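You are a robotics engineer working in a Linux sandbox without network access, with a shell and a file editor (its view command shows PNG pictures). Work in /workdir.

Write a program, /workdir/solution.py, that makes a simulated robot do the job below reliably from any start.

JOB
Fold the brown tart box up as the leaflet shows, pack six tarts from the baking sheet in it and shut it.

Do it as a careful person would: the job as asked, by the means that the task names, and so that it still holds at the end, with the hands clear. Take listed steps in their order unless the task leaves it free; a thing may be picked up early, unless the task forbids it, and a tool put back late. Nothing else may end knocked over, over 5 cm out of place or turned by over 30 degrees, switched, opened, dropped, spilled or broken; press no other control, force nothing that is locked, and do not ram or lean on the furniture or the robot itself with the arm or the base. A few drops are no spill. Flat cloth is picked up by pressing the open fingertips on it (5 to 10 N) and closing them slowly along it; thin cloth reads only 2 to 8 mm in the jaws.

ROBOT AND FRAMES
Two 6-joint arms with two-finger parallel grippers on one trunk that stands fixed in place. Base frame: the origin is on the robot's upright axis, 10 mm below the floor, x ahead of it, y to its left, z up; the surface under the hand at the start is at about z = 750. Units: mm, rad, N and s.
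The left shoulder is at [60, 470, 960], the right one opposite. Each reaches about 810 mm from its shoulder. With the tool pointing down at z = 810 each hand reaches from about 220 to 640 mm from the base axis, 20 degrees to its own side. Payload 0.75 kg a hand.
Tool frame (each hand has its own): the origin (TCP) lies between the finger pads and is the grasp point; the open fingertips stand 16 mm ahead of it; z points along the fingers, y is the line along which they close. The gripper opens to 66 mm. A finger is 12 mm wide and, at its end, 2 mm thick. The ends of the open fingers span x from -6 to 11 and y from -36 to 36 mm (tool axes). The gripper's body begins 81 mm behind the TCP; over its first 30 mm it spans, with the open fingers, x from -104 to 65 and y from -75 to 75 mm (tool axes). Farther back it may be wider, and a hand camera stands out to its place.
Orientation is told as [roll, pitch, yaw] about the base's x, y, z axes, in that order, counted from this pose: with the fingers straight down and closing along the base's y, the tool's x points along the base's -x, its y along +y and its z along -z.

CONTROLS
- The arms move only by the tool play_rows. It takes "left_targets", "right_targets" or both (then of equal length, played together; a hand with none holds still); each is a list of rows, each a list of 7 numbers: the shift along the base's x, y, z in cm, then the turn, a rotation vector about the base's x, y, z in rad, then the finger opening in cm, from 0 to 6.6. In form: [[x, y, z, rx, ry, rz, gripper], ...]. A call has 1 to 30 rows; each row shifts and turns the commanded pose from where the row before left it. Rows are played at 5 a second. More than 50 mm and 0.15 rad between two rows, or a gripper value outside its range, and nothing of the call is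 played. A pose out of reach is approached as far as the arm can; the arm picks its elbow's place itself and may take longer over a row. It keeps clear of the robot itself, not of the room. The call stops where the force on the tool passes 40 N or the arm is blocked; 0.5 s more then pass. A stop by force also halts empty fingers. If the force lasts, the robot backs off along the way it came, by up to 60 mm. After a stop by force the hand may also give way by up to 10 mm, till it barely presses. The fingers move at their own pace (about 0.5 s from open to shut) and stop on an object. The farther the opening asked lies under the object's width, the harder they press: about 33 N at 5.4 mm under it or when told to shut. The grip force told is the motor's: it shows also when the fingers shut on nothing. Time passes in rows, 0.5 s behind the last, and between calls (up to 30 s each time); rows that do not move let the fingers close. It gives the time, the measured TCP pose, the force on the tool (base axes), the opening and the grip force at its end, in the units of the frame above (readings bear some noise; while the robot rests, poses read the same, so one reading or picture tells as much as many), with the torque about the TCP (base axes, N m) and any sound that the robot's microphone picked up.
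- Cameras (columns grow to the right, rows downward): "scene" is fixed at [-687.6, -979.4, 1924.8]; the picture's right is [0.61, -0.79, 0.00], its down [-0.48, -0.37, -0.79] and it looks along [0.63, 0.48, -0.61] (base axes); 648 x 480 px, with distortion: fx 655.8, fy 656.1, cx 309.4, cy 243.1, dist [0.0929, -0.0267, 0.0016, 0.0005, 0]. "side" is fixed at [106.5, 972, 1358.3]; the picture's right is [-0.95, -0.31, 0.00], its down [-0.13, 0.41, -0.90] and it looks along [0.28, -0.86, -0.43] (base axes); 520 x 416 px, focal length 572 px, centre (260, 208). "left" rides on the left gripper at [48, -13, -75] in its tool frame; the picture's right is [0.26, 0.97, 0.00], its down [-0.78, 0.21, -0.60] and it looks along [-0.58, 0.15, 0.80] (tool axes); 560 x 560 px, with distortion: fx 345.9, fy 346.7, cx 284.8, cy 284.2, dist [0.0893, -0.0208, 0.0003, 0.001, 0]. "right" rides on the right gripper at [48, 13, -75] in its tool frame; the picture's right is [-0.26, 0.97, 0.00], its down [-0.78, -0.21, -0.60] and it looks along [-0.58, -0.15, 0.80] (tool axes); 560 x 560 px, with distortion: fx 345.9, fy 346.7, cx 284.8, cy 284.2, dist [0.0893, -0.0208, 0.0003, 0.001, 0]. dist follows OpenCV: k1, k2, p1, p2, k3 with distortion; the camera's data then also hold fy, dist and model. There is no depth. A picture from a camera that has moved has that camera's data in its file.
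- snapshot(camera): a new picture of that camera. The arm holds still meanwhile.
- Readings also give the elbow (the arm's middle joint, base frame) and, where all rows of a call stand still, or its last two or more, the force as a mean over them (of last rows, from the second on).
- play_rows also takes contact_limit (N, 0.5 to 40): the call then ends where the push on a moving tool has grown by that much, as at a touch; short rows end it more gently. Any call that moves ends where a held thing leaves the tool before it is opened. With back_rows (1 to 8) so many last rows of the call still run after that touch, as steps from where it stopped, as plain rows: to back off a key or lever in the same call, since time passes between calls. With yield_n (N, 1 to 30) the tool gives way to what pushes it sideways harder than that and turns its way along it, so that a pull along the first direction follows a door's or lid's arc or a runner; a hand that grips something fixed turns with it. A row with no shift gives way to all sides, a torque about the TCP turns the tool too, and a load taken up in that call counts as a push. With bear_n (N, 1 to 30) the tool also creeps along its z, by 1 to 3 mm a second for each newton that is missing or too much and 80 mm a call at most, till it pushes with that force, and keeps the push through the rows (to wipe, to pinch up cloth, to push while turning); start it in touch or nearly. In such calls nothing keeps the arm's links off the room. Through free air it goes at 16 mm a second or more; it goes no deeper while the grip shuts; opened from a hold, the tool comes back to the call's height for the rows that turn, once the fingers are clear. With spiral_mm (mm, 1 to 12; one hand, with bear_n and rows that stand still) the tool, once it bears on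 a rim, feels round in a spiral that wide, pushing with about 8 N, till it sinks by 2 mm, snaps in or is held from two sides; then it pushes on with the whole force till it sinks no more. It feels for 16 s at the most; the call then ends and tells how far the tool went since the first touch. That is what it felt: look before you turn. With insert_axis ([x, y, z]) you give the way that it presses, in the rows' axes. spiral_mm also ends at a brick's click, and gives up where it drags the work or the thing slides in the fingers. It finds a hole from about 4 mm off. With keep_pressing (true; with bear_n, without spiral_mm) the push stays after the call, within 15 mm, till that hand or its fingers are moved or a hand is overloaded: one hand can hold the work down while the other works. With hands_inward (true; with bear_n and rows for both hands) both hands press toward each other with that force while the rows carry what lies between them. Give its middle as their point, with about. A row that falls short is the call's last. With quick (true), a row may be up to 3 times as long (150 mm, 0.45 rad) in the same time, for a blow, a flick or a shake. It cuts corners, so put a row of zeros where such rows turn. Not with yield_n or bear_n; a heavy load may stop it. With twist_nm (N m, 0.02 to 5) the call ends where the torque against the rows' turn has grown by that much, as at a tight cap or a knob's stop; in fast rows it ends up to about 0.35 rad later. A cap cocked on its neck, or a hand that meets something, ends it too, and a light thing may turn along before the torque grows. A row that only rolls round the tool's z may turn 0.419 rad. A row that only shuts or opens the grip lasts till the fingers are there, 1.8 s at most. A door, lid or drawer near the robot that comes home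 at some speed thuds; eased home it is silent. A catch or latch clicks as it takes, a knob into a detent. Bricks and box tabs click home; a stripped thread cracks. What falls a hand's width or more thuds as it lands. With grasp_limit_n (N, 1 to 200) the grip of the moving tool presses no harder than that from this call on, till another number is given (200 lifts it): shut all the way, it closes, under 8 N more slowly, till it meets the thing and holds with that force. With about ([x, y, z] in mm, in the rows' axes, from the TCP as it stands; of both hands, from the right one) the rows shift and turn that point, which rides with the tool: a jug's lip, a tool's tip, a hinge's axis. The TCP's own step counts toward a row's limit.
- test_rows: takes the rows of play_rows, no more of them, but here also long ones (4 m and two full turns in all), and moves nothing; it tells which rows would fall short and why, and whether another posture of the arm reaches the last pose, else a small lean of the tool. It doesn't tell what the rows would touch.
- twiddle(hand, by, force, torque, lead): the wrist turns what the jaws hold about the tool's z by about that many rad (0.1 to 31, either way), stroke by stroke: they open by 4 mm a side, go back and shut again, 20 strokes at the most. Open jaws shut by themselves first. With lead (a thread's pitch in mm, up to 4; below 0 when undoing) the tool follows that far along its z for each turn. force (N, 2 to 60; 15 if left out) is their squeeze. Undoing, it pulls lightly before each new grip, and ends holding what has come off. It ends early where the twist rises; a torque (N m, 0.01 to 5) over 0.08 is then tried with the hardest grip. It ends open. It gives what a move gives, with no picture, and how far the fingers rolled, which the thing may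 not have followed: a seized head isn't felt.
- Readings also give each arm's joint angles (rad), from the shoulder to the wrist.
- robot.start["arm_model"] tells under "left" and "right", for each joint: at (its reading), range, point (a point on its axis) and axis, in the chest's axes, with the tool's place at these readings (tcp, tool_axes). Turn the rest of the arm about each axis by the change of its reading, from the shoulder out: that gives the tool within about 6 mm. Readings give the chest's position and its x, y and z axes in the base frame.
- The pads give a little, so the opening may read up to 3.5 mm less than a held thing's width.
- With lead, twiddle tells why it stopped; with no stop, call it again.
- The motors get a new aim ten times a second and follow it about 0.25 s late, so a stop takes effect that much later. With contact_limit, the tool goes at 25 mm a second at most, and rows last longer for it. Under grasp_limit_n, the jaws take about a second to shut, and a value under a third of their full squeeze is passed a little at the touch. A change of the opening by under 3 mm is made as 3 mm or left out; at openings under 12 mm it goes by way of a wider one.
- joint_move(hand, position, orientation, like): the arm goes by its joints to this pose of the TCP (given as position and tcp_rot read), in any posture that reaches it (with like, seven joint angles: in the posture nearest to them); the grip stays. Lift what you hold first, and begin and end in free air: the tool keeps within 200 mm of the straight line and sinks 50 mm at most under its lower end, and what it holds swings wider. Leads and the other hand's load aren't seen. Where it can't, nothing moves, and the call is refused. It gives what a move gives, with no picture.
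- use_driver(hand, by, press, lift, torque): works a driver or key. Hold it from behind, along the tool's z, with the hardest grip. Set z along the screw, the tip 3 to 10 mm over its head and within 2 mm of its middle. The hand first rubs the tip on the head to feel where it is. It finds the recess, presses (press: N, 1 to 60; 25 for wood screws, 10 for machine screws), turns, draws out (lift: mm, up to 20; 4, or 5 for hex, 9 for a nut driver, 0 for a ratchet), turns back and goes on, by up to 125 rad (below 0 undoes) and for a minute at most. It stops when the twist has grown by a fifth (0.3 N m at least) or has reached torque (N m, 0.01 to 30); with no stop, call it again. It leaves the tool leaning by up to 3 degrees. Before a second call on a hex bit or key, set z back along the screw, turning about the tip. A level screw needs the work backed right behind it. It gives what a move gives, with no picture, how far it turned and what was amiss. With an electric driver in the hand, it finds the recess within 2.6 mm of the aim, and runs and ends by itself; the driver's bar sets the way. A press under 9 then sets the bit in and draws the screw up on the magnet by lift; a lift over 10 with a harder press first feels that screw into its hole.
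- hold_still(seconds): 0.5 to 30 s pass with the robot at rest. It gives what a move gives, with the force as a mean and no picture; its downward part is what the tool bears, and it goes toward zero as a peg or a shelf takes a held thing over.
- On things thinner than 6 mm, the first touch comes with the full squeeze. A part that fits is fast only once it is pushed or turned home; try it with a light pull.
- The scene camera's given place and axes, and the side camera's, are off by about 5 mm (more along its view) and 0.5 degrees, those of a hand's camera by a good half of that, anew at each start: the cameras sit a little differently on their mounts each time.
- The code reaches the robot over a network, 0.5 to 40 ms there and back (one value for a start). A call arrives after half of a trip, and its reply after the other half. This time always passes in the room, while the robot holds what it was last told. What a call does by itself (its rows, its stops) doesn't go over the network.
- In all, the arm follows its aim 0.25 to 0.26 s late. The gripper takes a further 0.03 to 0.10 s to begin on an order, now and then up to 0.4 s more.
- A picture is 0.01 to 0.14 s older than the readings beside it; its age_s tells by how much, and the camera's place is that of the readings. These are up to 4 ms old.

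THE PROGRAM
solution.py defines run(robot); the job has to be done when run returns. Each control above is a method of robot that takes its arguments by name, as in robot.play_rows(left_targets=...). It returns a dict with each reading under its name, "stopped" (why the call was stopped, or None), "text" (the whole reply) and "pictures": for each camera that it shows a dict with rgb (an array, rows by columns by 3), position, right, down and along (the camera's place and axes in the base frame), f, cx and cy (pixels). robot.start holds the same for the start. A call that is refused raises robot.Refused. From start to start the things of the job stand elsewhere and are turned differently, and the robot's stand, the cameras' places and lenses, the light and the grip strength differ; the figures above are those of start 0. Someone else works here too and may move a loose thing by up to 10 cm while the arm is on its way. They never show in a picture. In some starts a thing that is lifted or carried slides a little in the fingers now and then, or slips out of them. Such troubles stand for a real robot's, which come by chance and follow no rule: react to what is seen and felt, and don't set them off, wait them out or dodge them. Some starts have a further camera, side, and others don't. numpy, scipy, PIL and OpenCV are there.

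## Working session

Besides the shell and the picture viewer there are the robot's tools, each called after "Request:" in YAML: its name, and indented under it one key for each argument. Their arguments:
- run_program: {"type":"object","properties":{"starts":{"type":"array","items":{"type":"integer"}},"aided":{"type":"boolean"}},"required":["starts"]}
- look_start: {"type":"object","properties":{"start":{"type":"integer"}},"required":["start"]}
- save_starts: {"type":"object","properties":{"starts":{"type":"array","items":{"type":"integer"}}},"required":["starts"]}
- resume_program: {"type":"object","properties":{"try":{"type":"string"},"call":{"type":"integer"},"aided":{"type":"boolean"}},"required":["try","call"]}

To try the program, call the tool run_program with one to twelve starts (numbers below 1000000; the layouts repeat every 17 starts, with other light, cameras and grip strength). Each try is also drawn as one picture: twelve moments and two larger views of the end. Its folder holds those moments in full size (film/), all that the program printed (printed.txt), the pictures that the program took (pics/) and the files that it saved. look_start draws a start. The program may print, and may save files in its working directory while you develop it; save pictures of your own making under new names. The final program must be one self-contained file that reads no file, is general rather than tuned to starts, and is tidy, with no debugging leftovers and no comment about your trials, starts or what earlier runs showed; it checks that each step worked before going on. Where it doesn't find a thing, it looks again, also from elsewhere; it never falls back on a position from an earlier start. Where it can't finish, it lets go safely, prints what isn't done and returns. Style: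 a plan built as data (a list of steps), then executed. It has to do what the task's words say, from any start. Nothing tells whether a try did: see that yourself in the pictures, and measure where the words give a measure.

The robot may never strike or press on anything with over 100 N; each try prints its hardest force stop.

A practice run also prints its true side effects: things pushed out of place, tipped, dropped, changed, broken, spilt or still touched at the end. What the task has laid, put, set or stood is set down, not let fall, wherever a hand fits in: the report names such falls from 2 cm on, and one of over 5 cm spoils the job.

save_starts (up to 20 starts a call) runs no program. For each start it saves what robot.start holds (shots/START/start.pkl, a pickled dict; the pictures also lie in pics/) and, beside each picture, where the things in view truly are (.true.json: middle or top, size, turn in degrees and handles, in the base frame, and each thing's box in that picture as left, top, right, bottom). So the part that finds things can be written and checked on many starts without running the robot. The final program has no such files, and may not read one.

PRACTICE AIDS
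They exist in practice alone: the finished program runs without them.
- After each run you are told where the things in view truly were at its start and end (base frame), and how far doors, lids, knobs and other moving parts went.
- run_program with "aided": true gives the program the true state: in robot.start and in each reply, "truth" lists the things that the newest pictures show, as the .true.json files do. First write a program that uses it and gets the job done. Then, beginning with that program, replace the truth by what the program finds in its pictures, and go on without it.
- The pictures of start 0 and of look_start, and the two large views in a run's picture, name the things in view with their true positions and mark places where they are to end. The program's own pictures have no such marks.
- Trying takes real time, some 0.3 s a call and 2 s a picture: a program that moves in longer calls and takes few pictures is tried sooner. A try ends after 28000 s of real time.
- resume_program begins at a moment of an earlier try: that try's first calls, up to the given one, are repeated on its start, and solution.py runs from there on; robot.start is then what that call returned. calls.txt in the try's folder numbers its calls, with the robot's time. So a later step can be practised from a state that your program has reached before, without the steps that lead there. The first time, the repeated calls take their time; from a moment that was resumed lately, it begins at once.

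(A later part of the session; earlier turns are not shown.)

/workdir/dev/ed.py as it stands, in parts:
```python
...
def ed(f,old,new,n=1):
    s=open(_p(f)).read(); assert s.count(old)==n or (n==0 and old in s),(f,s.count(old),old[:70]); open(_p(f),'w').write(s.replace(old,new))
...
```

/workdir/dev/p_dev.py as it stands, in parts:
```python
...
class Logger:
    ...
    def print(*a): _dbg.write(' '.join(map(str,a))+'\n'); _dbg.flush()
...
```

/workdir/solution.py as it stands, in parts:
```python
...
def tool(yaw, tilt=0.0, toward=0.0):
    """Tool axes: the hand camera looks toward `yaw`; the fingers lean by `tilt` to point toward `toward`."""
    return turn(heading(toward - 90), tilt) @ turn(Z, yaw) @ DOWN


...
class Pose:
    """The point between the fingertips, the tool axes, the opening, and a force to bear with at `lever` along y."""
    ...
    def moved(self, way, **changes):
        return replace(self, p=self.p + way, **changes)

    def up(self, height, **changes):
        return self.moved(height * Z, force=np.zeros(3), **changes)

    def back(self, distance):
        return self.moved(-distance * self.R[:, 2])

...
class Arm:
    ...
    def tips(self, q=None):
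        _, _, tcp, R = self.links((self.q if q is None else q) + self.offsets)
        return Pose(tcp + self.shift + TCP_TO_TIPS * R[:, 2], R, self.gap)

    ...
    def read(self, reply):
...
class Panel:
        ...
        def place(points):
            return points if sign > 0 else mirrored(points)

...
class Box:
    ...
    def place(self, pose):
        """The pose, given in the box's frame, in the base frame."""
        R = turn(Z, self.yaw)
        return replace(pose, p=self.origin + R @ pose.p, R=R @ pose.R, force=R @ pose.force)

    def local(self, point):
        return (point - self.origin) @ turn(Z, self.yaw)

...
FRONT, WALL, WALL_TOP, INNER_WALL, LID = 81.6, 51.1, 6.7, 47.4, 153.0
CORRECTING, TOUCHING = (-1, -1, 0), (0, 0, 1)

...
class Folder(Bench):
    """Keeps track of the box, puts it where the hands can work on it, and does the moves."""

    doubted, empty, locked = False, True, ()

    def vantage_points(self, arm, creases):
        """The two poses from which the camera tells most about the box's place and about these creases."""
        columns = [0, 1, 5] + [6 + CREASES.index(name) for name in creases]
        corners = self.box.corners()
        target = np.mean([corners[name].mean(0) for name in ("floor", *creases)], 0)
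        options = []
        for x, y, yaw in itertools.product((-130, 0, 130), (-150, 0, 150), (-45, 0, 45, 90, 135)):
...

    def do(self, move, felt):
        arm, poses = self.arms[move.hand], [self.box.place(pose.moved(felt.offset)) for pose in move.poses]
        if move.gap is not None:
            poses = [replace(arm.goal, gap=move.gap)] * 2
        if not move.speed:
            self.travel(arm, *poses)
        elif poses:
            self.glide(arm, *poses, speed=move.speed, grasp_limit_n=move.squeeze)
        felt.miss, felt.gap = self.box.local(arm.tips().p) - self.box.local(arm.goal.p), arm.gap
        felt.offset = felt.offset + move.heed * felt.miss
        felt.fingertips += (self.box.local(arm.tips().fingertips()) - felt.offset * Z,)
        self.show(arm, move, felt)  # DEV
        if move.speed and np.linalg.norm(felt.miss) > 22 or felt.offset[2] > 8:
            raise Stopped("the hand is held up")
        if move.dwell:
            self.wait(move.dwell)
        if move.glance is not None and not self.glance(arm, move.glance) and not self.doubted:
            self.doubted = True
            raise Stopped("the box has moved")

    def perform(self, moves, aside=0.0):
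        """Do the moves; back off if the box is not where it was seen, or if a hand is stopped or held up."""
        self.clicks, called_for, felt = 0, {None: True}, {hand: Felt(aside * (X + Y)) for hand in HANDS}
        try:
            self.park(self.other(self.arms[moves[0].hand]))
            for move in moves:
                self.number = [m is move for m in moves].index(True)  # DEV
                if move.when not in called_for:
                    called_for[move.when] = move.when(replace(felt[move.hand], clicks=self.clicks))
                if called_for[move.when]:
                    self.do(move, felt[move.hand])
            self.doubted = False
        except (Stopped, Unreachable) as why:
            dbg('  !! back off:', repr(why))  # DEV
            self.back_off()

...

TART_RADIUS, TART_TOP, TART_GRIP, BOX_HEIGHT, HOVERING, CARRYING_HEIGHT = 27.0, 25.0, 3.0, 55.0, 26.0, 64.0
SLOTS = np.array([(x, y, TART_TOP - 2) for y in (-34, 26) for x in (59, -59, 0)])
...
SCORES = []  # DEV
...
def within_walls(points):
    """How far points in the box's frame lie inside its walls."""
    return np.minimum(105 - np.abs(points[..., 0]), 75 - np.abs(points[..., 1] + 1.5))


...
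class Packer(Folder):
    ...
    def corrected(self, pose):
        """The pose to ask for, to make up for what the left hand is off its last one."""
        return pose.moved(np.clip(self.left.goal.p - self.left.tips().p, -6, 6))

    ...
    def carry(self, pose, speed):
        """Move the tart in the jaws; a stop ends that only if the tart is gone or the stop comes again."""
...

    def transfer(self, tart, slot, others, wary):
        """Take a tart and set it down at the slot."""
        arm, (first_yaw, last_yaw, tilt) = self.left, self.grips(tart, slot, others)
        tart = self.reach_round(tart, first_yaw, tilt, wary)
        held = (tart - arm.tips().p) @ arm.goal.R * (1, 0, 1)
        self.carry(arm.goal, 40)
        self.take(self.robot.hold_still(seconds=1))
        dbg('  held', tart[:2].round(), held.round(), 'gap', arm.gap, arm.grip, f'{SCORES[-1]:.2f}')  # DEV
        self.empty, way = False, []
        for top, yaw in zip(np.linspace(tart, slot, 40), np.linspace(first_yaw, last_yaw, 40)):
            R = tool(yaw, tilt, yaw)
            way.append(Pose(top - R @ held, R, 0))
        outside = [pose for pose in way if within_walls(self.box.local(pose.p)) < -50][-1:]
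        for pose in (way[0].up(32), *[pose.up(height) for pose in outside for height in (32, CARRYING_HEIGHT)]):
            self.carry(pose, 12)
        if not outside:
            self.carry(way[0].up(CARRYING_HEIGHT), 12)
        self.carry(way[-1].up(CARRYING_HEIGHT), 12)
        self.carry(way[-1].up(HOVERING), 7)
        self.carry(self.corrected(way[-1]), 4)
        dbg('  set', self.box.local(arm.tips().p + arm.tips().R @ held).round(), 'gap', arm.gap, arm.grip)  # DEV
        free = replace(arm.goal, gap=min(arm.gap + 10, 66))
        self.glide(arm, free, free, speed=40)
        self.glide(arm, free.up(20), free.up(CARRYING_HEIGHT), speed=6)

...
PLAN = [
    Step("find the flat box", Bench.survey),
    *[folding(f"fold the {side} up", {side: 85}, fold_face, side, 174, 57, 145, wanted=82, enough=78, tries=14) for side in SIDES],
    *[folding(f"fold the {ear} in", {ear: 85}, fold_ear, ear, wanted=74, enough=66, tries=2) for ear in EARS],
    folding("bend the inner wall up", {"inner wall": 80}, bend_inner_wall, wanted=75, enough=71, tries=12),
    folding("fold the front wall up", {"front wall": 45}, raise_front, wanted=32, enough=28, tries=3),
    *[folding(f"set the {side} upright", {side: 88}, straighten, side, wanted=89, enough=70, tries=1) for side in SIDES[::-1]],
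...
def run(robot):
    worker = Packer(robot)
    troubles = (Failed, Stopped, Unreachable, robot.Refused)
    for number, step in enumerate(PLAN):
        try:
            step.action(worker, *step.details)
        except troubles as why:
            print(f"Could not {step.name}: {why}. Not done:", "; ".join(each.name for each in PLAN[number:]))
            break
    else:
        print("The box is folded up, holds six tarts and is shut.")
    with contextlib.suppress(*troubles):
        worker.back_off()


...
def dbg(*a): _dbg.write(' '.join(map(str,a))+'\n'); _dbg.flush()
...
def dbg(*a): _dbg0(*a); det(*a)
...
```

```bash
cd /workdir; grep -n -A40 '^-- 8 ' runs/089_start93/dbg.txt | cut -c1-200 | head -60
```

```text
51:-- 8 fold the front wall up #654 t=1046
52-  glance [ 0.1 -0.3] -0.0 112/112 off [-5.  0.] -0
53-#687 TEXT stopped in row 1 (right hand): the force on the tool passed its limit at 40 N (the readings are from after the stop); the commande
54-  !! back off: Stopped('stopped in row 1 (right hand): the force on the tool passed its limit at 40 N (the readings are from after the stop); the commanded pose is now the measured one')
55-#695 look [ 451. -322.] 13 467/535 off [-5.  0.] 0 c1=1(1)
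56-  place 4 -> 25 [ 452. -318.] 0 True
57-  glance [0.5 0.3] 0.1 60/61 off [-5.  1.] 1
58-#711 look [ 451. -319.] 1 538/606 off [-5. -1.] 0 c1=1(0)
59-  glance [ 0.1 -0.4] -0.1 105/108 off [-5. -1.] 0
60-#742 TEXT stopped in row 1 (right hand): the force on the tool passed its limit at 40 N (the readings are from after the stop); the commande
61-  !! back off: Stopped('stopped in row 1 (right hand): the force on the tool passed its limit at 40 N (the readings are from after the stop); the commanded pose is now the measured one')
62-#750 look [ 451. -338.] 3 531/585 off [-5. -1.] 0 c1=3(1)
63-  glance [-0.1 -0.1] -0.1 110/110 off [-5. -1.] -0
64-#764 TEXT stopped in row 2 (right hand): the force on the tool passed its limit at 40 N (the readings are from after the stop); the commande
65-  !! back off: Stopped('stopped in row 2 (right hand): the force on the tool passed its limit at 40 N (the readings are from after the stop); the commanded pose is now the measured one')
66-#772 look [ 452. -349.] 3 547/593 off [-5. -0.] 0 c1=3(0)
67-  glance [-0.5 -0.4] -0.1 105/106 off [-5. -1.] 0
68-#786 TEXT stopped in row 1 (right hand): the force on the tool passed its limit at 40 N (the readings are from after the stop); the commande
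69-  !! back off: Stopped('stopped in row 1 (right hand): the force on the tool passed its limit at 40 N (the readings are from after the stop); the commanded pose is now the measured one')
70-#794 look [ 453. -359.] 3 553/599 off [-5. -1.] 0 c1=3(1)
71-  glance [-0.7 -0.2] -0.1 107/109 off [-6. -1.] 0
72-#859 look [ 456. -373.] 6 576/611 off [-6.  0.] -0 c1=13(12)
73-  glance [-0.1 -0.4] -0.1 111/112 off [-6. -0.] -1
74-#875 look [ 458. -379.] 7 668/696 off [-5.  0.] 0 c1=29(28)
75--- 9 set the near side upright #875 t=1343
76-  glance [-0.4 -0.6] -0.1 52/52 off [-5. -0.] 0
77-#890 look [ 458. -377.] 8 648/679 off [-5.  1.] -0 NS=86(86)
78--- 10 set the far side upright #890 t=1372
79-  glance [-0.3 -1. ] 0.2 58/63 off [-5.  1.] -0
80-#905 look [ 457. -379.] 8 557/568 off [-5. -0.] 0 FS=89(88)
81--- 11 roll the inner wall over the ears #905 t=1400
82-  place -1001 -> 23 [ 440. -240.] -10 True
83-  glance [ 0.1 -0.1] 0.0 60/63 off [-5. -0.] 0
84-#920 look [ 437. -245.] -8 574/617 off [-6. -2.] -0 c1=23(23) c2=11(1) c3=70(79)
85-  glance [1.5 0.1] -0.2 171/173 off [-5. -1.] -1
86-#936 look [ 438. -248.] -8 566/599 off [-4. -1.] 0 c1=42(42) c2=12(1) c3=69(79)
87-  glance [0.2 0.2] -0.1 131/135 off [-4. -1.] 0
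88-  glance [-0.4 -4.7] 0.7 159/175 off [-5. -1.] -0
89-#959 TEXT stopped in row 3 (right hand): the held thing left the tool; the commanded pose is now the measured one
90-#984 TEXT heard: click, click
91-#997 look [ 431. -255.] -8 564/625 off [-5. -2.] 0 c1=90(90) c2=64(81) c3=108(98)
```

```bash
cd /workdir; awk '/^-- 8 /{f=1} /^-- 9 /{f=0} f' runs/089_start93/det.txt | cut -c1-150 | head -150
```

```text
-- 8 fold the front wall up #654 t=1046
   #655 r0 [ -0. 132.  78.] e [-0. -1.  0.] z [75.1 81.7] F [-7. -4.  1.] g 66/65 0 
  glance [ 0.1 -0.3] -0.0 112/112 off [-5.  0.] -0
   #658 r1 [ -1. 131.  21.] e [-1. -2.  0.] z [17.9 24.5] F [1. 1. 3.] g 66/65 0 
   #659 r2 [ -2. 106.  10.] e [-2. -0. -1.] z [ 6.8 13.6] F [ 9.  4. -5.] g 66/65 0 box=(452,-305,12) O [2.  0.4 0. ]
   #660 r3 [  1. 105.   3.] e [-1. -2.  0.] z [-0.2  6.5] F [ 1.  1. 11.] g 66/65 0  O [2.  0.4 0.3]
   #661 r4 [  1. 105.   3.] e [-1. -1.  2.] z [-0.5  4.9] F [ 4.  4. 23.] g 66/65 0 
   #662 r5 [  2. 105.   2.] e [-1. -1.  2.] z [-0.4  4.4] F [-2.  2. 26.] g 66/65 0 
   #663 r6 [  1. 105.   2.] e [-1. -2.  1.] z [-0.7  3.6] F [ 5.  6. 24.] g 66/65 1 
   #664 r7 [  1. 105.   2.] e [-1. -2.  1.] z [-0.6  3.3] F [ 4.  5. 20.] g 66/65 0 
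   #665 r8 [  1. 105.   1.] e [-1. -2. -0.] z [-0.8  2.5] F [ 5.  5. 24.] g 66/65 0 
   #666 r9 [  1. 105.   1.] e [-1. -2. -1.] z [-0.8  2. ] F [ 8.  7. 23.] g 66/65 0 
   #667 r10 [  1. 105.   1.] e [-1. -2. -1.] z [-0.4  2. ] F [ 4.  6. 25.] g 66/65 0 
   #668 r17 [  1. 104.   2.] e [-1. -3. -0.] z [0.3 2.2] F [ 5.  5. 25.] g 63/48 18 c3=89 c2=3
   #670 r18 [  1. 103.   4.] e [-1. -3. -1.] z [2.3 5.2] F [ 7.  8. 23.] g 63/48 18 c1=5
   #671 r19 [  1. 103.   5.] e [-1. -3. -1.] z [2.2 6.8] F [ 7.  9. 24.] g 63/48 17 c1=7
   #672 r20 [  1. 103.   6.] e [-1. -3. -2.] z [2.3 8.2] F [ 9. 10. 22.] g 63/48 17 c1=8
   #673 r21 [  1. 103.   6.] e [-1. -3. -2.] z [2.3 9.2] F [11. 11. 26.] g 63/48 17 c1=9
   #674 r22 [  1. 103.   6.] e [-1. -3. -1.] z [ 2.4 10. ] F [11. 10. 26.] g 63/48 16 c1=10
   #675 r23 [  1. 103.   6.] e [-1. -3. -2.] z [ 2.4 10.1] F [ 7. 11. 26.] g 63/48 17 c3=90
   #676 r24 [  1. 103.   7.] e [-1. -3. -2.] z [ 2.2 10.7] F [ 9. 10. 26.] g 63/48 16 c1=11
   #677 r25 [  1. 103.   7.] e [-1. -3. -2.] z [ 2.3 10.8] F [ 7. 10. 26.] g 63/48 16 
   #678 r26 [  1. 103.   7.] e [-1. -3. -2.] z [ 2.3 10.9] F [11. 12. 24.] g 63/48 17 box=(452,-306,12)
   #679 r27 [  1. 103.   7.] e [-1. -3. -2.] z [ 2.3 11.8] F [10. 11. 26.] g 63/48 16 c3=91 c2=4 c1=12
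   #680 r28 [  1. 103.   7.] e [-1. -3. -2.] z [ 2.3 11.8] F [ 9. 10. 26.] g 63/48 18 
   #681 r29 [  1. 103.   8.] e [-1. -3. -2.] z [ 2.3 12.6] F [ 9. 11. 26.] g 63/48 16 c1=13
   #682 r30 [  1. 102.   8.] e [-1. -3. -2.] z [ 2.4 13.2] F [10. 11. 27.] g 63/48 16 
   #683 r31 [  1. 102.   8.] e [-1. -3. -2.] z [ 2.3 13.2] F [ 8. 10. 25.] g 63/48 16 c3=92
   #684 r32 [  1. 102.   8.] e [-2. -3. -2.] z [ 2.4 13.8] F [10. 11. 24.] g 63/48 16 c1=14
   #685 r33 [  0. 102.   9.] e [-2. -3. -2.] z [ 2.4 14.2] F [ 9. 11. 25.] g 63/48 16 
   #686 r34 [  0. 102.   9.] e [-2. -4. -2.] z [ 2.3 14.5] F [ 9. 10. 24.] g 63/48 16 
#687 TEXT stopped in row 1 (right hand): the force on the tool passed its limit at 40 N (the readings are from after the stop); the commande
  !! back off: Stopped('stopped in row 1 (right hand): the force on the tool passed its limit at 40 N (the readings are from after the stop); the comm
#695 look [ 451. -322.] 13 467/535 off [-5.  0.] 0 c1=1(1)
  place 4 -> 25 [ 452. -318.] 0 True
   #697 r0 [106.   2.  84.] e [-0.  2.  1.] z [83.7 84.3] F [-9. -1.  2.] g 45/45 0 
  glance [0.5 0.3] 0.1 60/61 off [-5.  1.] 1
   #700 r1 [105.   0.  24.] e [-1.  0.  1.] z [23.9 24.9] F [ 1. -0.  3.] g 45/45 0 
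   #701 r2 [105.   0.  23.] e [-1.  0. -0.] z [23.1 23.2] F [-1. -0.  4.] g 2/0 23 NFE=84 c2=1 c1=0 FS=90 box=(455,-322,14)
   #702 r3 [104. -20.  23.] e [-1.  2. -0.] z [23.3 23.3] F [11.  0. -3.] g 2/0 22 c3=78 box=(456,-318,2)
   #704 r4 [104. -20.  23.] e [-1.  2. -0.] z [22.9 23.7] F [12.  2. -4.] g 45/45 0 FS=88 box=(456,-318,1)
   #705 r5 [103. -21.  81.] e [-3. -0. -2.] z [80.8 81.2] F [ 1.  1. -5.] g 45/45 0 
#711 look [ 451. -319.] 1 538/606 off [-5. -1.] 0 c1=1(0)
   #712 r0 [ -1. 135.  78.] e [-1.  3.  0.] z [75.1 81.4] F [-7. -5.  1.] g 66/65 0 
  glance [ 0.1 -0.4] -0.1 105/108 off [-5. -1.] 0
   #715 r1 [ -2. 133.  21.] e [-2.  1.  0.] z [18.1 24.5] F [1. 1. 3.] g 66/65 0 
   #716 r2 [ -1. 107.   9.] e [-1.  0. -2.] z [ 6.2 12.6] F [ 9.  6. -5.] g 66/65 1 box=(456,-321,2) O [ 0.9 -0.2  0. ]
   #717 r3 [  1. 106.   3.] e [ 0. -0.  0.] z [-0.   6.3] F [-3. -3. 10.] g 65/65 0 box=(456,-322,1) O [ 0.9 -0.2  0.2]
   #718 r4 [  1. 106.   2.] e [ 0. -0.  2.] z [-0.4  4.7] F [ 4.  4. 21.] g 65/65 0 
   #719 r5 [  1. 106.   2.] e [ 0. -0.  2.] z [-0.5  4.2] F [ 3.  5. 27.] g 65/65 0 
   #720 r6 [  1. 106.   2.] e [ 0. -0.  1.] z [-0.4  4.1] F [ 5.  6. 23.] g 66/65 0 
   #721 r7 [  1. 106.   2.] e [ 0. -0.  1.] z [-0.4  3.4] F [ 3.  6. 23.] g 66/65 0 
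   #722 r8 [  1. 106.   1.] e [-0. -0. -0.] z [-0.4  2.3] F [ 5.  6. 22.] g 66/65 0 
   #723 r9 [  1. 105.   1.] e [ 0. -1. -1.] z [-0.6  2.1] F [ 7.  9. 24.] g 65/65 0 c3=79
   #724 r10 [  1. 105.   1.] e [-0. -1. -0.] z [0.1 2.1] F [ 7.  8. 24.] g 65/65 0 c1=1
   #725 r17 [  1. 104.   2.] e [ 0. -2. -0.] z [0.5 2.3] F [ 2.  5. 26.] g 63/48 18 c3=88 c2=4 c1=0
   #727 r18 [  1. 104.   3.] e [-0. -2. -1.] z [2.4 4.1] F [ 7.  9. 21.] g 63/48 18 c1=4
   #728 r19 [  1. 104.   5.] e [ 0. -2. -1.] z [2.4 6.2] F [ 8. 10. 26.] g 63/48 17 c1=6
   #729 r20 [  1. 104.   5.] e [-0. -2. -1.] z [2.2 7.8] F [10. 10. 25.] g 63/48 17 c1=8
   #730 r21 [  1. 104.   6.] e [-0. -2. -1.] z [2.3 8.4] F [ 8.  9. 25.] g 63/48 17 
   #731 r22 [  1. 104.   6.] e [-0. -2. -2.] z [2.2 8.9] F [ 8. 11. 24.] g 63/48 17 c1=9
   #732 r23 [  1. 104.   6.] e [-0. -2. -1.] z [2.4 9.5] F [ 8. 11. 24.] g 63/48 18 box=(456,-322,2)
   #733 r24 [  1. 104.   6.] e [-0. -2. -1.] z [2.4 9.9] F [ 9. 11. 25.] g 63/48 16 c3=89 c1=10
   #734 r25 [  1. 104.   7.] e [-0. -2. -1.] z [ 2.5 10.3] F [ 8. 12. 22.] g 63/48 16 
   #735 r26 [ -1. 102.   7.] e [-1. -3. -2.] z [ 2.5 10.3] F [ 8. 11. 25.] g 59/48 18 c3=91 c1=9 box=(456,-326,2)
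   #736 r27 [ -1. 102.   7.] e [-1. -3. -2.] z [ 2.5 10.4] F [ 3.  8. 26.] g 59/48 18 c3=92 c1=10
   #737 r28 [ -1. 102.   7.] e [-1. -3. -2.] z [ 2.4 10.8] F [ 8. 11. 26.] g 59/48 18 
   #738 r29 [ -1. 102.   7.] e [-2. -3. -2.] z [ 2.5 10.9] F [ 8. 12. 25.] g 59/48 19 
   #739 r30 [ -1. 102.   7.] e [-1. -3. -2.] z [ 2.4 11.4] F [ 9. 11. 25.] g 59/48 18 c1=11
   #740 r31 [ -0. 102.   8.] e [-1. -3. -2.] z [ 2.7 12.5] F [ 9. 13. 24.] g 59/48 17 c3=93
   #741 r32 [ -0. 102.   8.] e [-1. -3. -2.] z [ 2.7 12.5] F [10. 13. 24.] g 59/48 18 
#742 TEXT stopped in row 1 (right hand): the force on the tool passed its limit at 40 N (the readings are from after the stop); the commande
  !! back off: Stopped('stopped in row 1 (right hand): the force on the tool passed its limit at 40 N (the readings are from after the stop); the comm
#750 look [ 451. -338.] 3 531/585 off [-5. -1.] 0 c1=3(1)
   #751 r0 [ -3. 130.  78.] e [-3.  1. -0.] z [74.9 81.2] F [-7. -4.  1.] g 66/65 0 
  glance [-0.1 -0.1] -0.1 110/110 off [-5. -1.] -0
   #754 r1 [ -2. 128.  20.] e [-2. -0. -1.] z [16.9 23.5] F [-1. -0.  3.] g 66/65 0 
   #755 r2 [ -1. 107.   9.] e [-1.  1. -2.] z [ 6.  12.4] F [ 9.  5. -5.] g 66/65 0 box=(456,-339,3) O [ 1.4 -0.8  0. ]
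   #756 r3 [  2. 105.   3.] e [ 0. -0. -0.] z [-0.1  6.3] F [-4. -3. 14.] g 65/65 0 c1=0 box=(457,-341,3) O [ 1.4 -0.8 -0. ]
   #757 r4 [  2. 105.   2.] e [ 0. -0.  2.] z [-0.4  4.8] F [ 0.  2. 27.] g 65/65 0 
   #758 r5 [  1. 105.   2.] e [-0. -0.  2.] z [-0.4  4.5] F [-4.  0. 26.] g 66/65 0 
   #759 r6 [  1. 105.   2.] e [-0. -0.  2.] z [-0.2  4.4] F [-0.  3. 25.] g 66/65 0 
   #760 r7 [  1. 105.   2.] e [-0. -0.  1.] z [-0.3  3.7] F [ 2.  4. 24.] g 66/65 0 
   #761 r8 [  1. 105.   1.] e [-0. -1.  0.] z [-0.2  3.1] F [ 3.  3. 21.] g 66/65 0 
   #762 r9 [  1. 105.   1.] e [-1. -1. -0.] z [-0.2  2.6] F [ 4.  5. 26.] g 66/65 0 box=(457,-342,3)
   #763 r10 [  1. 105.   1.] e [-0. -1. -0.] z [0.1 2.4] F [ 7.  7. 23.] g 66/65 0 
#764 TEXT stopped in row 2 (right hand): the force on the tool passed its limit at 40 N (the readings are from after the stop); the commande
  !! back off: Stopped('stopped in row 2 (right hand): the force on the tool passed its limit at 40 N (the readings are from after the stop); the comm
#772 look [ 452. -349.] 3 547/593 off [-5. -0.] 0 c1=3(0)
   #773 r0 [  1. 132.  77.] e [-1.  1. -2.] z [73.3 79.8] F [-7. -5.  2.] g 65/65 0 
  glance [-0.5 -0.4] -0.1 105/106 off [-5. -1.] 0
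   #776 r1 [  2. 131.  19.] e [-1.  0. -2.] z [16.3 22.5] F [1. 2. 4.] g 65/65 0 
   #777 r2 [  1. 109.   8.] e [-1. -0. -3.] z [ 4.8 11. ] F [ 8.  6. -6.] g 65/65 0 box=(457,-349,3) O [3.7 2.8 0. ]
   #778 r3 [  3. 108.   3.] e [-1. -1.  0.] z [-0.2  6.4] F [-10.  -5.  14.] g 64/65 0 box=(458,-350,3) O [3.7 2.8 0.1]
   #779 r4 [  3. 108.   2.] e [-1. -1.  2.] z [-0.6  4.5] F [-1.  1. 27.] g 64/65 0 
   #780 r5 [  3. 108.   2.] e [-0. -1.  2.] z [-0.6  4.2] F [-0.  3. 31.] g 64/65 0 
   #781 r6 [  3. 108.   2.] e [-1. -1.  1.] z [-0.6  3.9] F [ 2.  3. 28.] g 64/65 0 
   #782 r7 [  3. 108.   2.] e [-1. -1.  1.] z [-0.4  3.3] F [ 1.  3. 24.] g 64/65 0 
   #783 r8 [  3. 108.   1.] e [-1. -1.  0.] z [-0.4  2.5] F [ 3.  4. 21.] g 65/65 0 
   #784 r9 [  2. 108.   1.] e [-1. -1. -0.] z [-0.4  2.3] F [ 5.  5. 24.] g 65/65 0 
   #785 r10 [  2. 107.   1.] e [-1. -2. -0.] z [0.2 2.3] F [ 4.  5. 25.] g 65/65 0 c1=1
#786 TEXT stopped in row 1 (right hand): the force on the tool passed its limit at 40 N (the readings are from after the stop); the commande
  !! back off: Stopped('stopped in row 1 (right hand): the force on the tool passed its limit at 40 N (the readings are from after the stop); the comm
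#794 look [ 453. -359.] 3 553/599 off [-5. -1.] 0 c1=3(1)
   #795 r0 [ -2. 127.  77.] e [ 0.  1. -1.] z [74.2 80.5] F [-5. -3.  2.] g 66/65 0 
  glance [-0.7 -0.2] -0.1 107/109 off [-6. -1.] 0
   #798 r1 [ -3. 126.  21.] e [-1.  1.  0.] z [18.3 24.6] F [2. 2. 4.] g 66/65 0 
   #799 r2 [ -3. 105.   9.] e [-1.  1. -2.] z [ 6.2 12.6] F [ 9.  6. -4.] g 66/65 0 box=(459,-362,3) O [-1.7 -3.5  0. ]
   #800 r3 [ -3. 103.   3.] e [-1.  0. -0.] z [-0.   6.3] F [-3. -1. 14.] g 65/65 0 c1=0 box=(459,-364,3) O [-1.7 -3.5 -0.1]
   #801 r4 [ -3. 103.   2.] e [-1.  0.  2.] z [-0.3  4.9] F [-0.  1. 29.] g 65/65 0 
   #802 r5 [ -3. 103.   2.] e [-1.  0.  2.] z [-0.4  4.4] F [ 1.  4. 32.] g 65/65 0 
   #803 r6 [ -3. 103.   2.] e [-1.  0.  2.] z [-0.3  4.2] F [-3.  1. 24.] g 65/65 0 
   #804 r7 [ -3. 103.   2.] e [-1. -0.  1.] z [-0.4  3.5] F [ 1.  3. 22.] g 65/65 0 
   #805 r8 [ -3. 103.   1.] e [-1. -0.  0.] z [-0.3  2.9] F [ 3.  4. 21.] g 66/65 0 box=(459,-365,3)
   #806 r9 [ -3. 102.   1.] e [-2. -0. -0.] z [-0.3  2.4] F [ 5.  6. 23.] g 65/65 0 
   #807 r10 [ -3. 102.   1.] e [-1. -0. -0.] z [0.  2.4] F [ 3.  6. 24.] g 65/65 0 
   #808 r17 [ -3. 103.   1.] e [-2.  0. -0.] z [0.5 2.2] F [ 3.  6. 26.] g 55/48 15 c3=88 c2=4 box=(459,-367,3)
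   #810 r18 [ -3. 103.   2.] e [-2.  0. -0.] z [2.5 2.6] F [ 6.  7. 24.] g 55/48 15 c1=2
   #811 r19 [ -3. 103.   3.] e [-2.  1. -1.] z [2.5 3.9] F [ 5.  7. 23.] g 55/48 15 c1=4
   #812 r20 [ -3. 103.   4.] e [-2.  1. -0.] z [2.9 6. ] F [ 7.  8. 22.] g 55/48 16 c3=89 c1=5
   #813 r21 [ -3. 103.   5.] e [-2.  1. -1.] z [2.9 6.7] F [ 6.  8. 26.] g 55/48 15 c1=6
   #814 r22 [ -3. 103.   5.] e [-2.  1. -1.] z [2.9 6.9] F [ 6.  9. 25.] g 55/48 15 
   #815 r23 [ -3. 103.   5.] e [-2.  1. -1.] z [2.5 7.3] F [ 6.  8. 28.] g 55/48 15 c1=7
   #816 r24 [ -3. 103.   6.] e [-2.  1. -1.] z [2.9 8.2] F [ 7.  9. 26.] g 54/48 22 c3=95 c2=5
   #817 r25 [ -3. 102.   6.] e [-2.  0. -1.] z [2.8 8.5] F [ 3.  8. 25.] g 54/48 14 c3=98 c1=8
   #818 r26 [ -3. 103.   6.] e [-2.  0. -1.] z [2.8 8.8] F [ 7. 10. 24.] g 54/48 15 
   #819 r27 [ -3. 102.   6.] e [-2.  0. -1.] z [2.8 8.8] F [ 4.  9. 24.] g 54/48 14 
   #820 r28 [ -4. 102.   6.] e [-2.  0. -1.] z [2.8 9.2] F [ 8. 10. 25.] g 54/48 14 
   #821 r29 [ -3. 102.   6.] e [-2.  0. -1.] z [2.8 9.7] F [ 8.  9. 26.] g 54/48 14 c1=9
   #822 r30 [ -3. 102.   6.] e [-2.  0. -2.] z [2.8 9.9] F [ 8. 10. 24.] g 54/48 14 
   #823 r31 [ -4. 102.   7.] e [-2. -0. -1.] z [ 3.1 10.6] F [ 7. 10. 23.] g 54/48 14 c1=10 box=(460,-368,4)
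   #824 r32 [ -4. 102.   7.] e [-2. -0. -2.] z [ 3.  10.7] F [ 9. 11. 24.] g 54/48 13 
   #825 r33 [ -4. 102.   7.] e [-2. -0. -1.] z [ 3.1 11.4] F [ 9. 10. 24.] g 54/48 13 
   #826 r34 [ -4. 101.   7.] e [-2. -0. -2.] z [ 3.1 11.4] F [ 9. 10. 26.] g 54/48 13 
   #827 r35 [ -4. 101.   7.] e [-2. -1. -2.] z [ 3.  11.9] F [ 8. 11. 27.] g 54/48 14 c1=11
   #828 r36 [ -4. 101.   8.] e [-2. -0. -2.] z [ 3.  12.2] F [ 6. 10. 28.] g 54/48 14 
   #829 r37 [ -4. 101.   8.] e [-2. -0. -2.] z [ 3.  12.9] F [ 2.  9. 28.] g 54/48 14 c1=12
   #830 r38 [ -4. 101.   8.] e [-2. -0. -2.] z [ 3.  12.9] F [ 3.  8. 29.] g 54/48 14 
   #831 r39 [ -4. 101.   8.] e [-2. -0. -2.] z [ 3.1 13.4] F [ 8. 11. 26.] g 54/48 13 
   #832 r40 [ -4. 101.   8.] e [-2. -0. -2.] z [ 2.9 13.8] F [ 4.  8. 29.] g 54/48 14 c1=13
   #833 r41 [ -4. 101.   9.] e [-2. -0. -2.] z [ 3.  14.3] F [ 6. 10. 29.] g 54/48 14 
   #834 r42 [ -4. 101.   9.] e [-2. -0. -2.] z [ 3.  14.7] F [ 5. 10. 25.] g 54/48 14 c1=14
   #835 r43 [ -4. 101.   9.] e [-2. -0. -2.] z [ 3.1 15.7] F [ 6. 10. 26.] g 54/48 14 c1=15
   #836 r44 [ -4. 101.  10.] e [-2. -0. -2.] z [ 3.5 17. ] F [ 8. 11. 25.] g 54/48 13 c1=16
   #837 r45 [ -4. 100.  11.] e [-2. -0. -2.] z [ 3.5 17.8] F [ 6. 10. 25.] g 54/48 13 c1=17
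   #838 r46 [ -4. 100.  11.] e [-2. -0. -2.] z [ 3.6 18.5] F [ 5.  9. 24.] g 54/48 13 
   #839 r47 [-5. 99. 11.] e [-3. -1. -2.] z [ 3.6 19. ] F [ 7. 10. 24.] g 54/48 12 c1=18 box=(461,-369,4)
   #840 r48 [-5. 99. 12.] e [-3. -1. -2.] z [ 3.5 20. ] F [ 8. 10. 23.] g 54/48 12 c1=19
   #841 r49 [-5. 97. 12.] e [-4. -2. -2.] z [ 3.8 20.7] F [ 2.  7. 26.] g 53/48 11 c2=6 NBE=82 box=(461,-371,5)
   #842 r50 [-6. 96. 13.] e [-4. -3. -2.] z [ 4.1 21.8] F [ 0.  8. 22.] g 53/48 11 c1=20 box=(462,-372,5)
```

```bash
cd /workdir/dev; cat ed.py; python3 - <<'EOF'
from ed import *
ed('f','CORRECTING, TOUCHING = (-1, -1, 0), (0, 0, 1)','CORRECTING, TOUCHING = (-0.5, -0.5, 0), (0, 0, 1)')
ed('i','raise_front, wanted=32, enough=28, tries=3)','raise_front, wanted=32, enough=28, tries=9)')
ed('g','    doubted, empty, locked = False, True, ()','    doubted, empty, locked, overloads = False, True, (), 0')
ed('g','''    def do(self, move, felt):
        arm, poses = self.arms[move.hand], [self.box.place(pose.moved(felt.offset)) for pose in move.poses]
''','''    def do(self, move, felt):
        """Do one move and note what the hand feels; after several force stops in a row it presses more lightly."""
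        arm, gently = self.arms[move.hand], 0.88 ** np.clip(self.overloads - 1, 0, 2)
        poses = [self.box.place(pose.moved(felt.offset, force=gently * pose.force)) for pose in move.poses]
''')
ed('g','''            self.doubted = False
        except (Stopped, Unreachable) as why:
''','''            self.doubted, self.overloads = False, 0
        except (Stopped, Unreachable) as why:
            self.overloads += "force" in str(why)
''')
ed('h','''        self.empty, way = False, []
        for top, yaw in zip(np.linspace(tart, slot, 40), np.linspace(first_yaw, last_yaw, 40)):
            R = tool(yaw, tilt, yaw)
            way.append(Pose(top - R @ held, R, 0))
        outside = [pose for pose in way if within_walls(self.box.local(pose.p)) < -50][-1:]
        for pose in (way[0].up(32), *[pose.up(height) for pose in outside for height in (32, CARRYING_HEIGHT)]):
            self.carry(pose, 12)
        if not outside:
            self.carry(way[0].up(CARRYING_HEIGHT), 12)
        self.carry(way[-1].up(CARRYING_HEIGHT), 12)
        self.carry(way[-1].up(HOVERING), 7)
        self.carry(self.corrected(way[-1]), 4)
''','''        self.empty, way = False, []
        for top, yaw in zip(np.linspace(tart, slot, 40), np.linspace(first_yaw, last_yaw, 40)):
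            R = tool(yaw, tilt, yaw)
            way.append(Pose(top - R @ held, R, 0))
        self.carry_over(way)
        self.carry(self.corrected(way[-1]), 4)
''')
ed('h','''    def transfer(self, tart, slot, others, wary):
''','''    def carry_over(self, way):
        """Carry the tart low along the way and over the box's wall; where that cannot be done, put it back."""
        outside = [pose for pose in way if within_walls(self.box.local(pose.p)) < -50]
        rise = (outside or way[:1])[-1]
        try:
            for pose in (way[0].up(LOW_HEIGHT), rise.up(LOW_HEIGHT), rise.up(CARRYING_HEIGHT), way[-1].up(CARRYING_HEIGHT)):
                self.carry(pose, 12)
            self.carry(way[-1].up(HOVERING), 7)
        except (Stopped, Unreachable):
            if self.left.gap > TART_RADIUS:
                here, above = self.left.tips(), way[0].up(CARRYING_HEIGHT)
                for pose in (here.up(above.p[2] - here.p[2]), above, way[0]):
                    self.carry(pose, 7)
            raise

    def transfer(self, tart, slot, others, wary):
''')
ed('h','TART_RADIUS, TART_TOP, TART_GRIP, BOX_HEIGHT, HOVERING, CARRYING_HEIGHT = 27.0, 25.0, 3.0, 55.0, 26.0, 64.0',
'TART_RADIUS, TART_TOP, TART_GRIP = 27.0, 25.0, 3.0\nBOX_HEIGHT, HOVERING, LOW_HEIGHT, CARRYING_HEIGHT = 55.0, 26.0, 32.0, 64.0')
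ed('i','troubles = (Failed, Stopped, Unreachable, robot.Refused)','troubles = (Failed, Stopped, Unreachable, ValueError, robot.Refused)')
EOF
cat > /workdir/dev/final.sh <<'EOF'
cd /workdir; cat dev/head.txt src/[a-i]_*.py | grep -v '# DEV$' > solution.py
EOF
cat > /workdir/dev/head.txt <<'EOF'
"""Folds the brown tart box up, packs six tarts from the baking sheet in it and shuts it.

The steps are listed in PLAN, at the end. The hand cameras find the box and measure its creases after every move on it;
a fold is repeated till it holds. Lengths are in mm, forces in N, folds, tilts and headings in degrees, joints in rad.
"""
EOF
cat > /workdir/dev/lint.py <<'EOF'
import ast,builtins,collections,re
src=open('/workdir/solution.py').read(); t=ast.parse(src)
loads=collections.Counter(); 
for n in ast.walk(t):
    if isinstance(n,ast.Name) and isinstance(n.ctx,ast.Load): loads[n.id]+=1
    if isinstance(n,ast.Attribute) and isinstance(n.ctx,ast.Load): loads[n.attr]+=1
top=set()
for n in t.body:
    if isinstance(n,(ast.Import,ast.ImportFrom)): top|={(a.asname or a.name).split('.')[0] for a in n.names}
    elif isinstance(n,(ast.FunctionDef,ast.ClassDef)): top.add(n.name)
    else: top|={x.id for x in ast.walk(n) if isinstance(x,ast.Name) and isinstance(x.ctx,ast.Store)}
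print('unused top',[x for x in top if not loads[x]])
print('unused defs',[n.name for n in ast.walk(t) if isinstance(n,ast.FunctionDef) and not loads[n.name] and n.name[:2]!='__'])
print('unused attrs',{n.attr for n in ast.walk(t) if isinstance(n,ast.Attribute) and isinstance(n.ctx,ast.Store) and not loads[n.attr]})
def fns(body):
    for n in body:
        if isinstance(n,ast.FunctionDef): yield n
        if isinstance(n,ast.ClassDef): yield from fns(n.body)
for f in fns(t.body):
    st={x.id for x in ast.walk(f) if isinstance(x,ast.Name) and isinstance(x.ctx,ast.Store)}|{x.arg for x in ast.walk(f) if isinstance(x,ast.arg)}|{x.name for x in ast.walk(f) if isinstance(x,(ast.FunctionDef,ast.ExceptHandler)) and x is not f and x.name}
    ld={x.id for x in ast.walk(f) if isinstance(x,ast.Name) and isinstance(x.ctx,ast.Load)}
    u=st-ld-{'_','self'}; m=ld-st-top-set(dir(builtins))
    if u or m: print(f.name,'unused',u,'undefined',m)
print(len(src.splitlines()),'lines; longest',max(map(len,src.splitlines())), re.findall(r'DEV|dbg|SCORES|open\(',src))
EOF
sh final.sh; python3 lint.py; cd /workdir; python3 -c "import solution; print(len(solution.PLAN))"
```

```text
"""ed(file, old, new): exact replacement that must match once; cut(file, start, end, new)"""
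import glob
def _p(f): return glob.glob(f'/workdir/src/{f}_*.py')[0] if len(f)==1 else '/workdir/'+f
def ed(f,old,new,n=1):
    s=open(_p(f)).read(); assert s.count(old)==n or (n==0 and old in s),(f,s.count(old),old[:70]); open(_p(f),'w').write(s.replace(old,new))
def cut(f,a,b,new):
    s=open(_p(f)).read(); assert s.count(a)==1,(f,s.count(a),a); i=s.index(a); j=s.index(b,i+len(a)) if b else len(s); open(_p(f),'w').write(s[:i]+new+s[j:])
unused top ['run']
unused defs ['run']
unused attrs set()
fold_ear unused {'angles'} undefined set()
straighten unused {'angles'} undefined set()
pack unused {'why'} undefined set()
1822 lines; longest 139 []
21
```

```bash
cd /workdir/dev; python3 - <<'EOF'
from ed import *
ed('h','''                except (Stopped, Unreachable) as why:
                    dbg('  !! tart:', repr(why))  # DEV''','''                except (Stopped, Unreachable):
                    dbg('  !! tart:', repr(__import__('sys').exc_info()[1]))  # DEV''')
EOF
sh final.sh; python3 lint.py; cd /workdir; python3 -c "import solution; print(len(solution.PLAN))"; rm -rf dev/src_090; cp -r src dev/src_090; cp solution.py dev/final_090.py
```

```text
unused top ['run']
unused defs ['run']
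unused attrs set()
fold_ear unused {'angles'} undefined set()
straighten unused {'angles'} undefined set()
1822 lines; longest 139 []
21
```

Request:
run_program:
  starts: [102,103,104,105,106,107,108,109,110,111,112,113]
  aided: false

```text
start 102: the program ran to its end; ended at 2696 s after 1608 calls; force stops 2, the hardest at 46 N; side effects: none; picture: runs/090_start102/film.png
truly, at the start (base frame, mm): brown tart box middle [293.0, -236.0, 751.0], turned 176.0 degrees; tart middle [535.0, 5.0, 764.0], turned -140.0 degrees; brown tart box inside top [293.0, -238.0, 753.0], turned 176.0 degrees; tart middle [558.0, 77.0, 764.0], turned 146.0 degrees; tart middle [460.0, 29.0, 764.0], turned -103.0 degrees; tart middle [506.0, 173.0, 764.0], turned 109.0 degrees; tart middle [483.0, 101.0, 764.0], turned -177.0 degrees; tart middle [581.0, 149.0, 764.0], turned 72.0 degrees; brown tart box left side middle [425.0, -246.0, 751.0], turned to 0.0 degrees (shut 90.0, open 0.0); brown tart box left front ear middle [433.0, -139.0, 751.0], turned to -0.0 degrees (shut 90.0, open 0.0); brown tart box left back ear middle [417.0, -352.0, 751.0], turned to 0.0 degrees (shut 90.0, open 0.0); brown tart box front wall middle [301.0, -129.0, 751.0], turned to -0.0 degrees (shut 90.0, open 0.0); brown tart box back wall middle [286.0, -343.0, 751.0], turned to -0.0 degrees (shut 90.0, open 0.0); brown tart box wall top middle [303.0, -101.0, 751.0], turned to -0.0 degrees (shut 90.0, open 0.0); brown tart box inner wall middle [305.0, -72.0, 751.0], turned to -0.0 degrees (shut 90.0, open 0.0); brown tart box left lid wing middle [399.0, -457.0, 751.0], turned to 0.0 degrees (shut 90.0, open 0.0)
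truly, at the end (base frame, mm): brown tart box middle [306.0, -84.0, 751.0], turned -175.0 degrees; tart middle [369.0, -114.0, 763.0], turned 108.0 degrees; brown tart box inside top [307.0, -86.0, 753.0], turned -175.0 degrees; tart middle [249.0, -130.0, 763.0], turned -162.0 degrees; tart middle [313.0, -121.0, 763.0], turned -159.0 degrees; tart middle [364.0, -56.0, 763.0], turned 52.0 degrees; tart middle [244.0, -68.0, 763.0], turned 76.0 degrees; tart middle [307.0, -62.0, 763.0], turned -92.0 degrees; tart box leaflet middle [729.0, -303.0, 883.0], turned -99.0 degrees; brown tart box left back ear middle [391.0, -155.0, 777.0], turned to 89.5 degrees (shut 90.0, open 0.0); brown tart box back wall middle [314.0, -167.0, 777.0], turned to 87.6 degrees (shut 90.0, open 0.0); brown tart box left lid wing middle [408.0, -79.0, 781.0], turned to 90.4 degrees (shut 90.0, open 0.0); brown tart box right back ear middle [237.0, -170.0, 777.0], turned to 89.5 degrees (shut 90.0, open 0.0); brown tart box left side middle [412.0, -74.0, 777.0], turned to 90.7 degrees (shut 90.0, open 0.0); brown tart box lid middle [307.0, -91.0, 800.0], turned to 93.8 degrees (shut 90.0, open 0.0); brown tart box right lid wing middle [206.0, -98.0, 781.0], turned to 91.2 degrees (shut 90.0, open 0.0)
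truly, parts that move: brown tart box left side turns from 90 (shut) to 0 (open) degrees: 0 at the start, 0 to 155.5 on the way, 90.7 at the end; brown tart box left front ear turns from 90 (shut) to 0 (open) degrees: -0 at the start, -60.7 to 135.8 on the way, 89.6 at the end; brown tart box left back ear turns from 90 (shut) to 0 (open) degrees: 0 at the start, -60.7 to 163.9 on the way, 89.5 at the end; brown tart box front wall turns from 90 (shut) to 0 (open) degrees: -0 at the start, -0.5 to 90.7 on the way, 89.5 at the end; brown tart box back wall turns from 90 (shut) to 0 (open) degrees: -0 at the start, -0.5 to 90.5 on the way, 87.6 at the end; brown tart box wall top turns from 90 (shut) to 0 (open) degrees: -0 at the start, -0.4 to 81.8 on the way, 81.2 at the end; brown tart box inner wall turns from 90 (shut) to 0 (open) degrees: -0 at the start, -0 to 148.2 on the way, 97.9 at the end; brown tart box left lid wing turns from 90 (shut) to 0 (open) degrees: 0 at the start, 0 to 162.3 on the way, 90.4 at the end
The box is folded up, holds six tarts and is shut.

start 103: the program ran to its end; ended at 2663 s after 1712 calls; force stops 0; side effects: none; picture: runs/090_start103/film.png
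truly, at the start (base frame, mm): brown tart box middle [304.0, -207.0, 732.0], turned 179.0 degrees; tart middle [448.0, 218.0, 745.0], turned 49.0 degrees; brown tart box inside top [304.0, -208.0, 734.0], turned 179.0 degrees; tart middle [373.0, 202.0, 745.0], turned 123.0 degrees; tart middle [314.0, 110.0, 745.0], turned 160.0 degrees; tart middle [464.0, 141.0, 745.0], turned 12.0 degrees; tart middle [298.0, 186.0, 745.0], turned -163.0 degrees; tart middle [389.0, 126.0, 745.0], turned 86.0 degrees; brown tart box front wall middle [306.0, -99.0, 732.0], turned to -0.0 degrees (shut 90.0, open 0.0); brown tart box wall top middle [307.0, -70.0, 732.0], turned to -0.0 degrees (shut 90.0, open 0.0); brown tart box inner wall middle [308.0, -42.0, 732.0], turned to -0.0 degrees (shut 90.0, open 0.0); brown tart box left front ear middle [438.0, -102.0, 732.0], turned to -0.0 degrees (shut 90.0, open 0.0); brown tart box left side middle [436.0, -209.0, 732.0], turned to 0.0 degrees (shut 90.0, open 0.0); brown tart box right front ear middle [174.0, -96.0, 732.0], turned to -0.0 degrees (shut 90.0, open 0.0); brown tart box right side middle [172.0, -204.0, 732.0], turned to 0.0 degrees (shut 90.0, open 0.0); brown tart box back wall middle [302.0, -314.0, 732.0], turned to -0.0 degrees (shut 90.0, open 0.0)
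truly, at the end (base frame, mm): brown tart box middle [374.0, -38.0, 732.0], turned -175.0 degrees; tart middle [438.0, -69.0, 744.0], turned 140.0 degrees; brown tart box inside top [374.0, -40.0, 734.0], turned -175.0 degrees; tart middle [320.0, -80.0, 744.0], turned -21.0 degrees; tart middle [378.0, -75.0, 744.0], turned 162.0 degrees; tart middle [432.0, -7.0, 744.0], turned 85.0 degrees; tart middle [313.0, -16.0, 744.0], turned -153.0 degrees; tart middle [374.0, -9.0, 744.0], turned 21.0 degrees; tart box leaflet middle [671.0, -212.0, 863.0], turned -87.0 degrees; brown tart box left back ear middle [459.0, -109.0, 758.0], turned to 89.5 degrees (shut 90.0, open 0.0); brown tart box back wall middle [381.0, -120.0, 758.0], turned to 87.7 degrees (shut 90.0, open 0.0); baking sheet middle [381.0, 164.0, 736.0], turned 102.0 degrees; brown tart box left lid wing middle [477.0, -33.0, 761.0], turned to 88.4 degrees (shut 90.0, open 0.0); brown tart box left side middle [480.0, -29.0, 758.0], turned to 90.0 degrees (shut 90.0, open 0.0); brown tart box lid middle [375.0, -45.0, 781.0], turned to 94.1 degrees (shut 90.0, open 0.0); brown tart box wall top middle [367.0, 40.0, 784.0], turned to 79.6 degrees (shut 90.0, open 0.0)
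truly, parts that move: brown tart box front wall turns from 90 (shut) to 0 (open) degrees: -0 at the start, -0.5 to 90.6 on the way, 89.5 at the end; brown tart box wall top turns from 90 (shut) to 0 (open) degrees: -0 at the start, -1.9 to 80.8 on the way, 79.6 at the end; brown tart box inner wall turns from 90 (shut) to 0 (open) degrees: -0 at the start, -0 to 147.9 on the way, 99.5 at the end; brown tart box left front ear turns from 90 (shut) to 0 (open) degrees: -0 at the start, -55.6 to 141.4 on the way, 89.6 at the end; brown tart box left side turns from 90 (shut) to 0 (open) degrees: 0 at the start, 0 to 154 on the way, 90 at the end; brown tart box right front ear turns from 90 (shut) to 0 (open) degrees: -0 at the start, -27.8 to 142.3 on the way, 89.6 at the end; brown tart box right side turns from 90 (shut) to 0 (open) degrees: 0 at the start, 0 to 146.5 on the way, 91 at the end; brown tart box back wall turns from 90 (shut) to 0 (open) degrees: -0 at the start, -0.2 to 90.2 on the way, 87.7 at the end
The box is folded up, holds six tarts and is shut.

start 104: the program ran to its end; ended at 2896 s after 1738 calls; force stops 1, the hardest at 43 N; side effects: none; picture: runs/090_start104/film.png
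truly, at the start (base frame, mm): brown tart box middle [328.0, -305.0, 740.0], turned 156.0 degrees; tart middle [569.0, 31.0, 754.0], turned -89.0 degrees; brown tart box inside top [328.0, -306.0, 741.0], turned 156.0 degrees; tart middle [503.0, -11.0, 754.0], turned -52.0 degrees; tart middle [421.0, 117.0, 754.0], turned 160.0 degrees; tart middle [528.0, 95.0, 754.0], turned -163.0 degrees; tart middle [462.0, 53.0, 754.0], turned -126.0 degrees; tart middle [486.0, 159.0, 754.0], turned 123.0 degrees; baking sheet middle [495.0, 74.0, 744.0], turned -147.0 degrees; brown tart box right front ear middle [250.0, -153.0, 740.0], turned to -0.0 degrees (shut 90.0, open 0.0); brown tart box wall top middle [383.0, -180.0, 740.0], turned to -0.0 degrees (shut 90.0, open 0.0); brown tart box front wall middle [371.0, -206.0, 740.0], turned to -0.0 degrees (shut 90.0, open 0.0); brown tart box inner wall middle [394.0, -154.0, 740.0], turned to -0.0 degrees (shut 90.0, open 0.0); brown tart box right side middle [207.0, -252.0, 740.0], turned to 0.0 degrees (shut 90.0, open 0.0); brown tart box left front ear middle [492.0, -259.0, 740.0], turned to -0.0 degrees (shut 90.0, open 0.0); brown tart box left side middle [450.0, -357.0, 740.0], turned to 0.0 degrees (shut 90.0, open 0.0)
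truly, at the end (base frame, mm): brown tart box middle [325.0, -68.0, 740.0], turned 179.0 degrees; tart middle [385.0, -107.0, 752.0], turned 123.0 degrees; brown tart box inside top [325.0, -70.0, 741.0], turned 179.0 degrees; tart middle [265.0, -107.0, 752.0], turned 164.0 degrees; tart middle [328.0, -106.0, 752.0], turned -143.0 degrees; tart middle [381.0, -42.0, 752.0], turned -96.0 degrees; tart middle [265.0, -43.0, 752.0], turned 169.0 degrees; tart middle [326.0, -44.0, 752.0], turned -3.0 degrees; tart box leaflet middle [644.0, -345.0, 871.0], turned -92.0 degrees; brown tart box left back ear middle [401.0, -148.0, 765.0], turned to 89.5 degrees (shut 90.0, open 0.0); brown tart box back wall middle [324.0, -151.0, 765.0], turned to 87.6 degrees (shut 90.0, open 0.0); brown tart box left lid wing middle [427.0, -74.0, 769.0], turned to 89.7 degrees (shut 90.0, open 0.0); brown tart box left side middle [431.0, -69.0, 765.0], turned to 91.4 degrees (shut 90.0, open 0.0); brown tart box lid middle [325.0, -75.0, 789.0], turned to 93.7 degrees (shut 90.0, open 0.0); brown tart box left front ear middle [402.0, 9.0, 765.0], turned to 89.6 degrees (shut 90.0, open 0.0); brown tart box right side middle [219.0, -67.0, 765.0], turned to 91.3 degrees (shut 90.0, open 0.0)
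truly, parts that move: brown tart box right front ear turns from 90 (shut) to 0 (open) degrees: -0 at the start, -33.6 to 146.1 on the way, 89.6 at the end; brown tart box wall top turns from 90 (shut) to 0 (open) degrees: -0 at the start, -0.5 to 83.3 on the way, 83.2 at the end; brown tart box front wall turns from 90 (shut) to 0 (open) degrees: -0 at the start, -0.1 to 90.6 on the way, 89.5 at the end; brown tart box inner wall turns from 90 (shut) to 0 (open) degrees: -0 at the start, -0 to 139.4 on the way, 96 at the end; brown tart box right side turns from 90 (shut) to 0 (open) degrees: 0 at the start, 0 to 148.2 on the way, 91.3 at the end; brown tart box left front ear turns from 90 (shut) to 0 (open) degrees: -0 at the start, -55.9 to 130.2 on the way, 89.6 at the end; brown tart box left side turns from 90 (shut) to 0 (open) degrees: 0 at the start, 0 to 153.9 on the way, 91.4 at the end; brown tart box right back ear turns from 90 (shut) to 0 (open) degrees: 0 at the start, -33.5 to 160.1 on the way, 89.5 at the end
The box is folded up, holds six tarts and is shut.

start 105: the program ran to its end; ended at 2892 s after 1810 calls; force stops 2, the hardest at 40 N; side effects: none; picture: runs/090_start105/film.png
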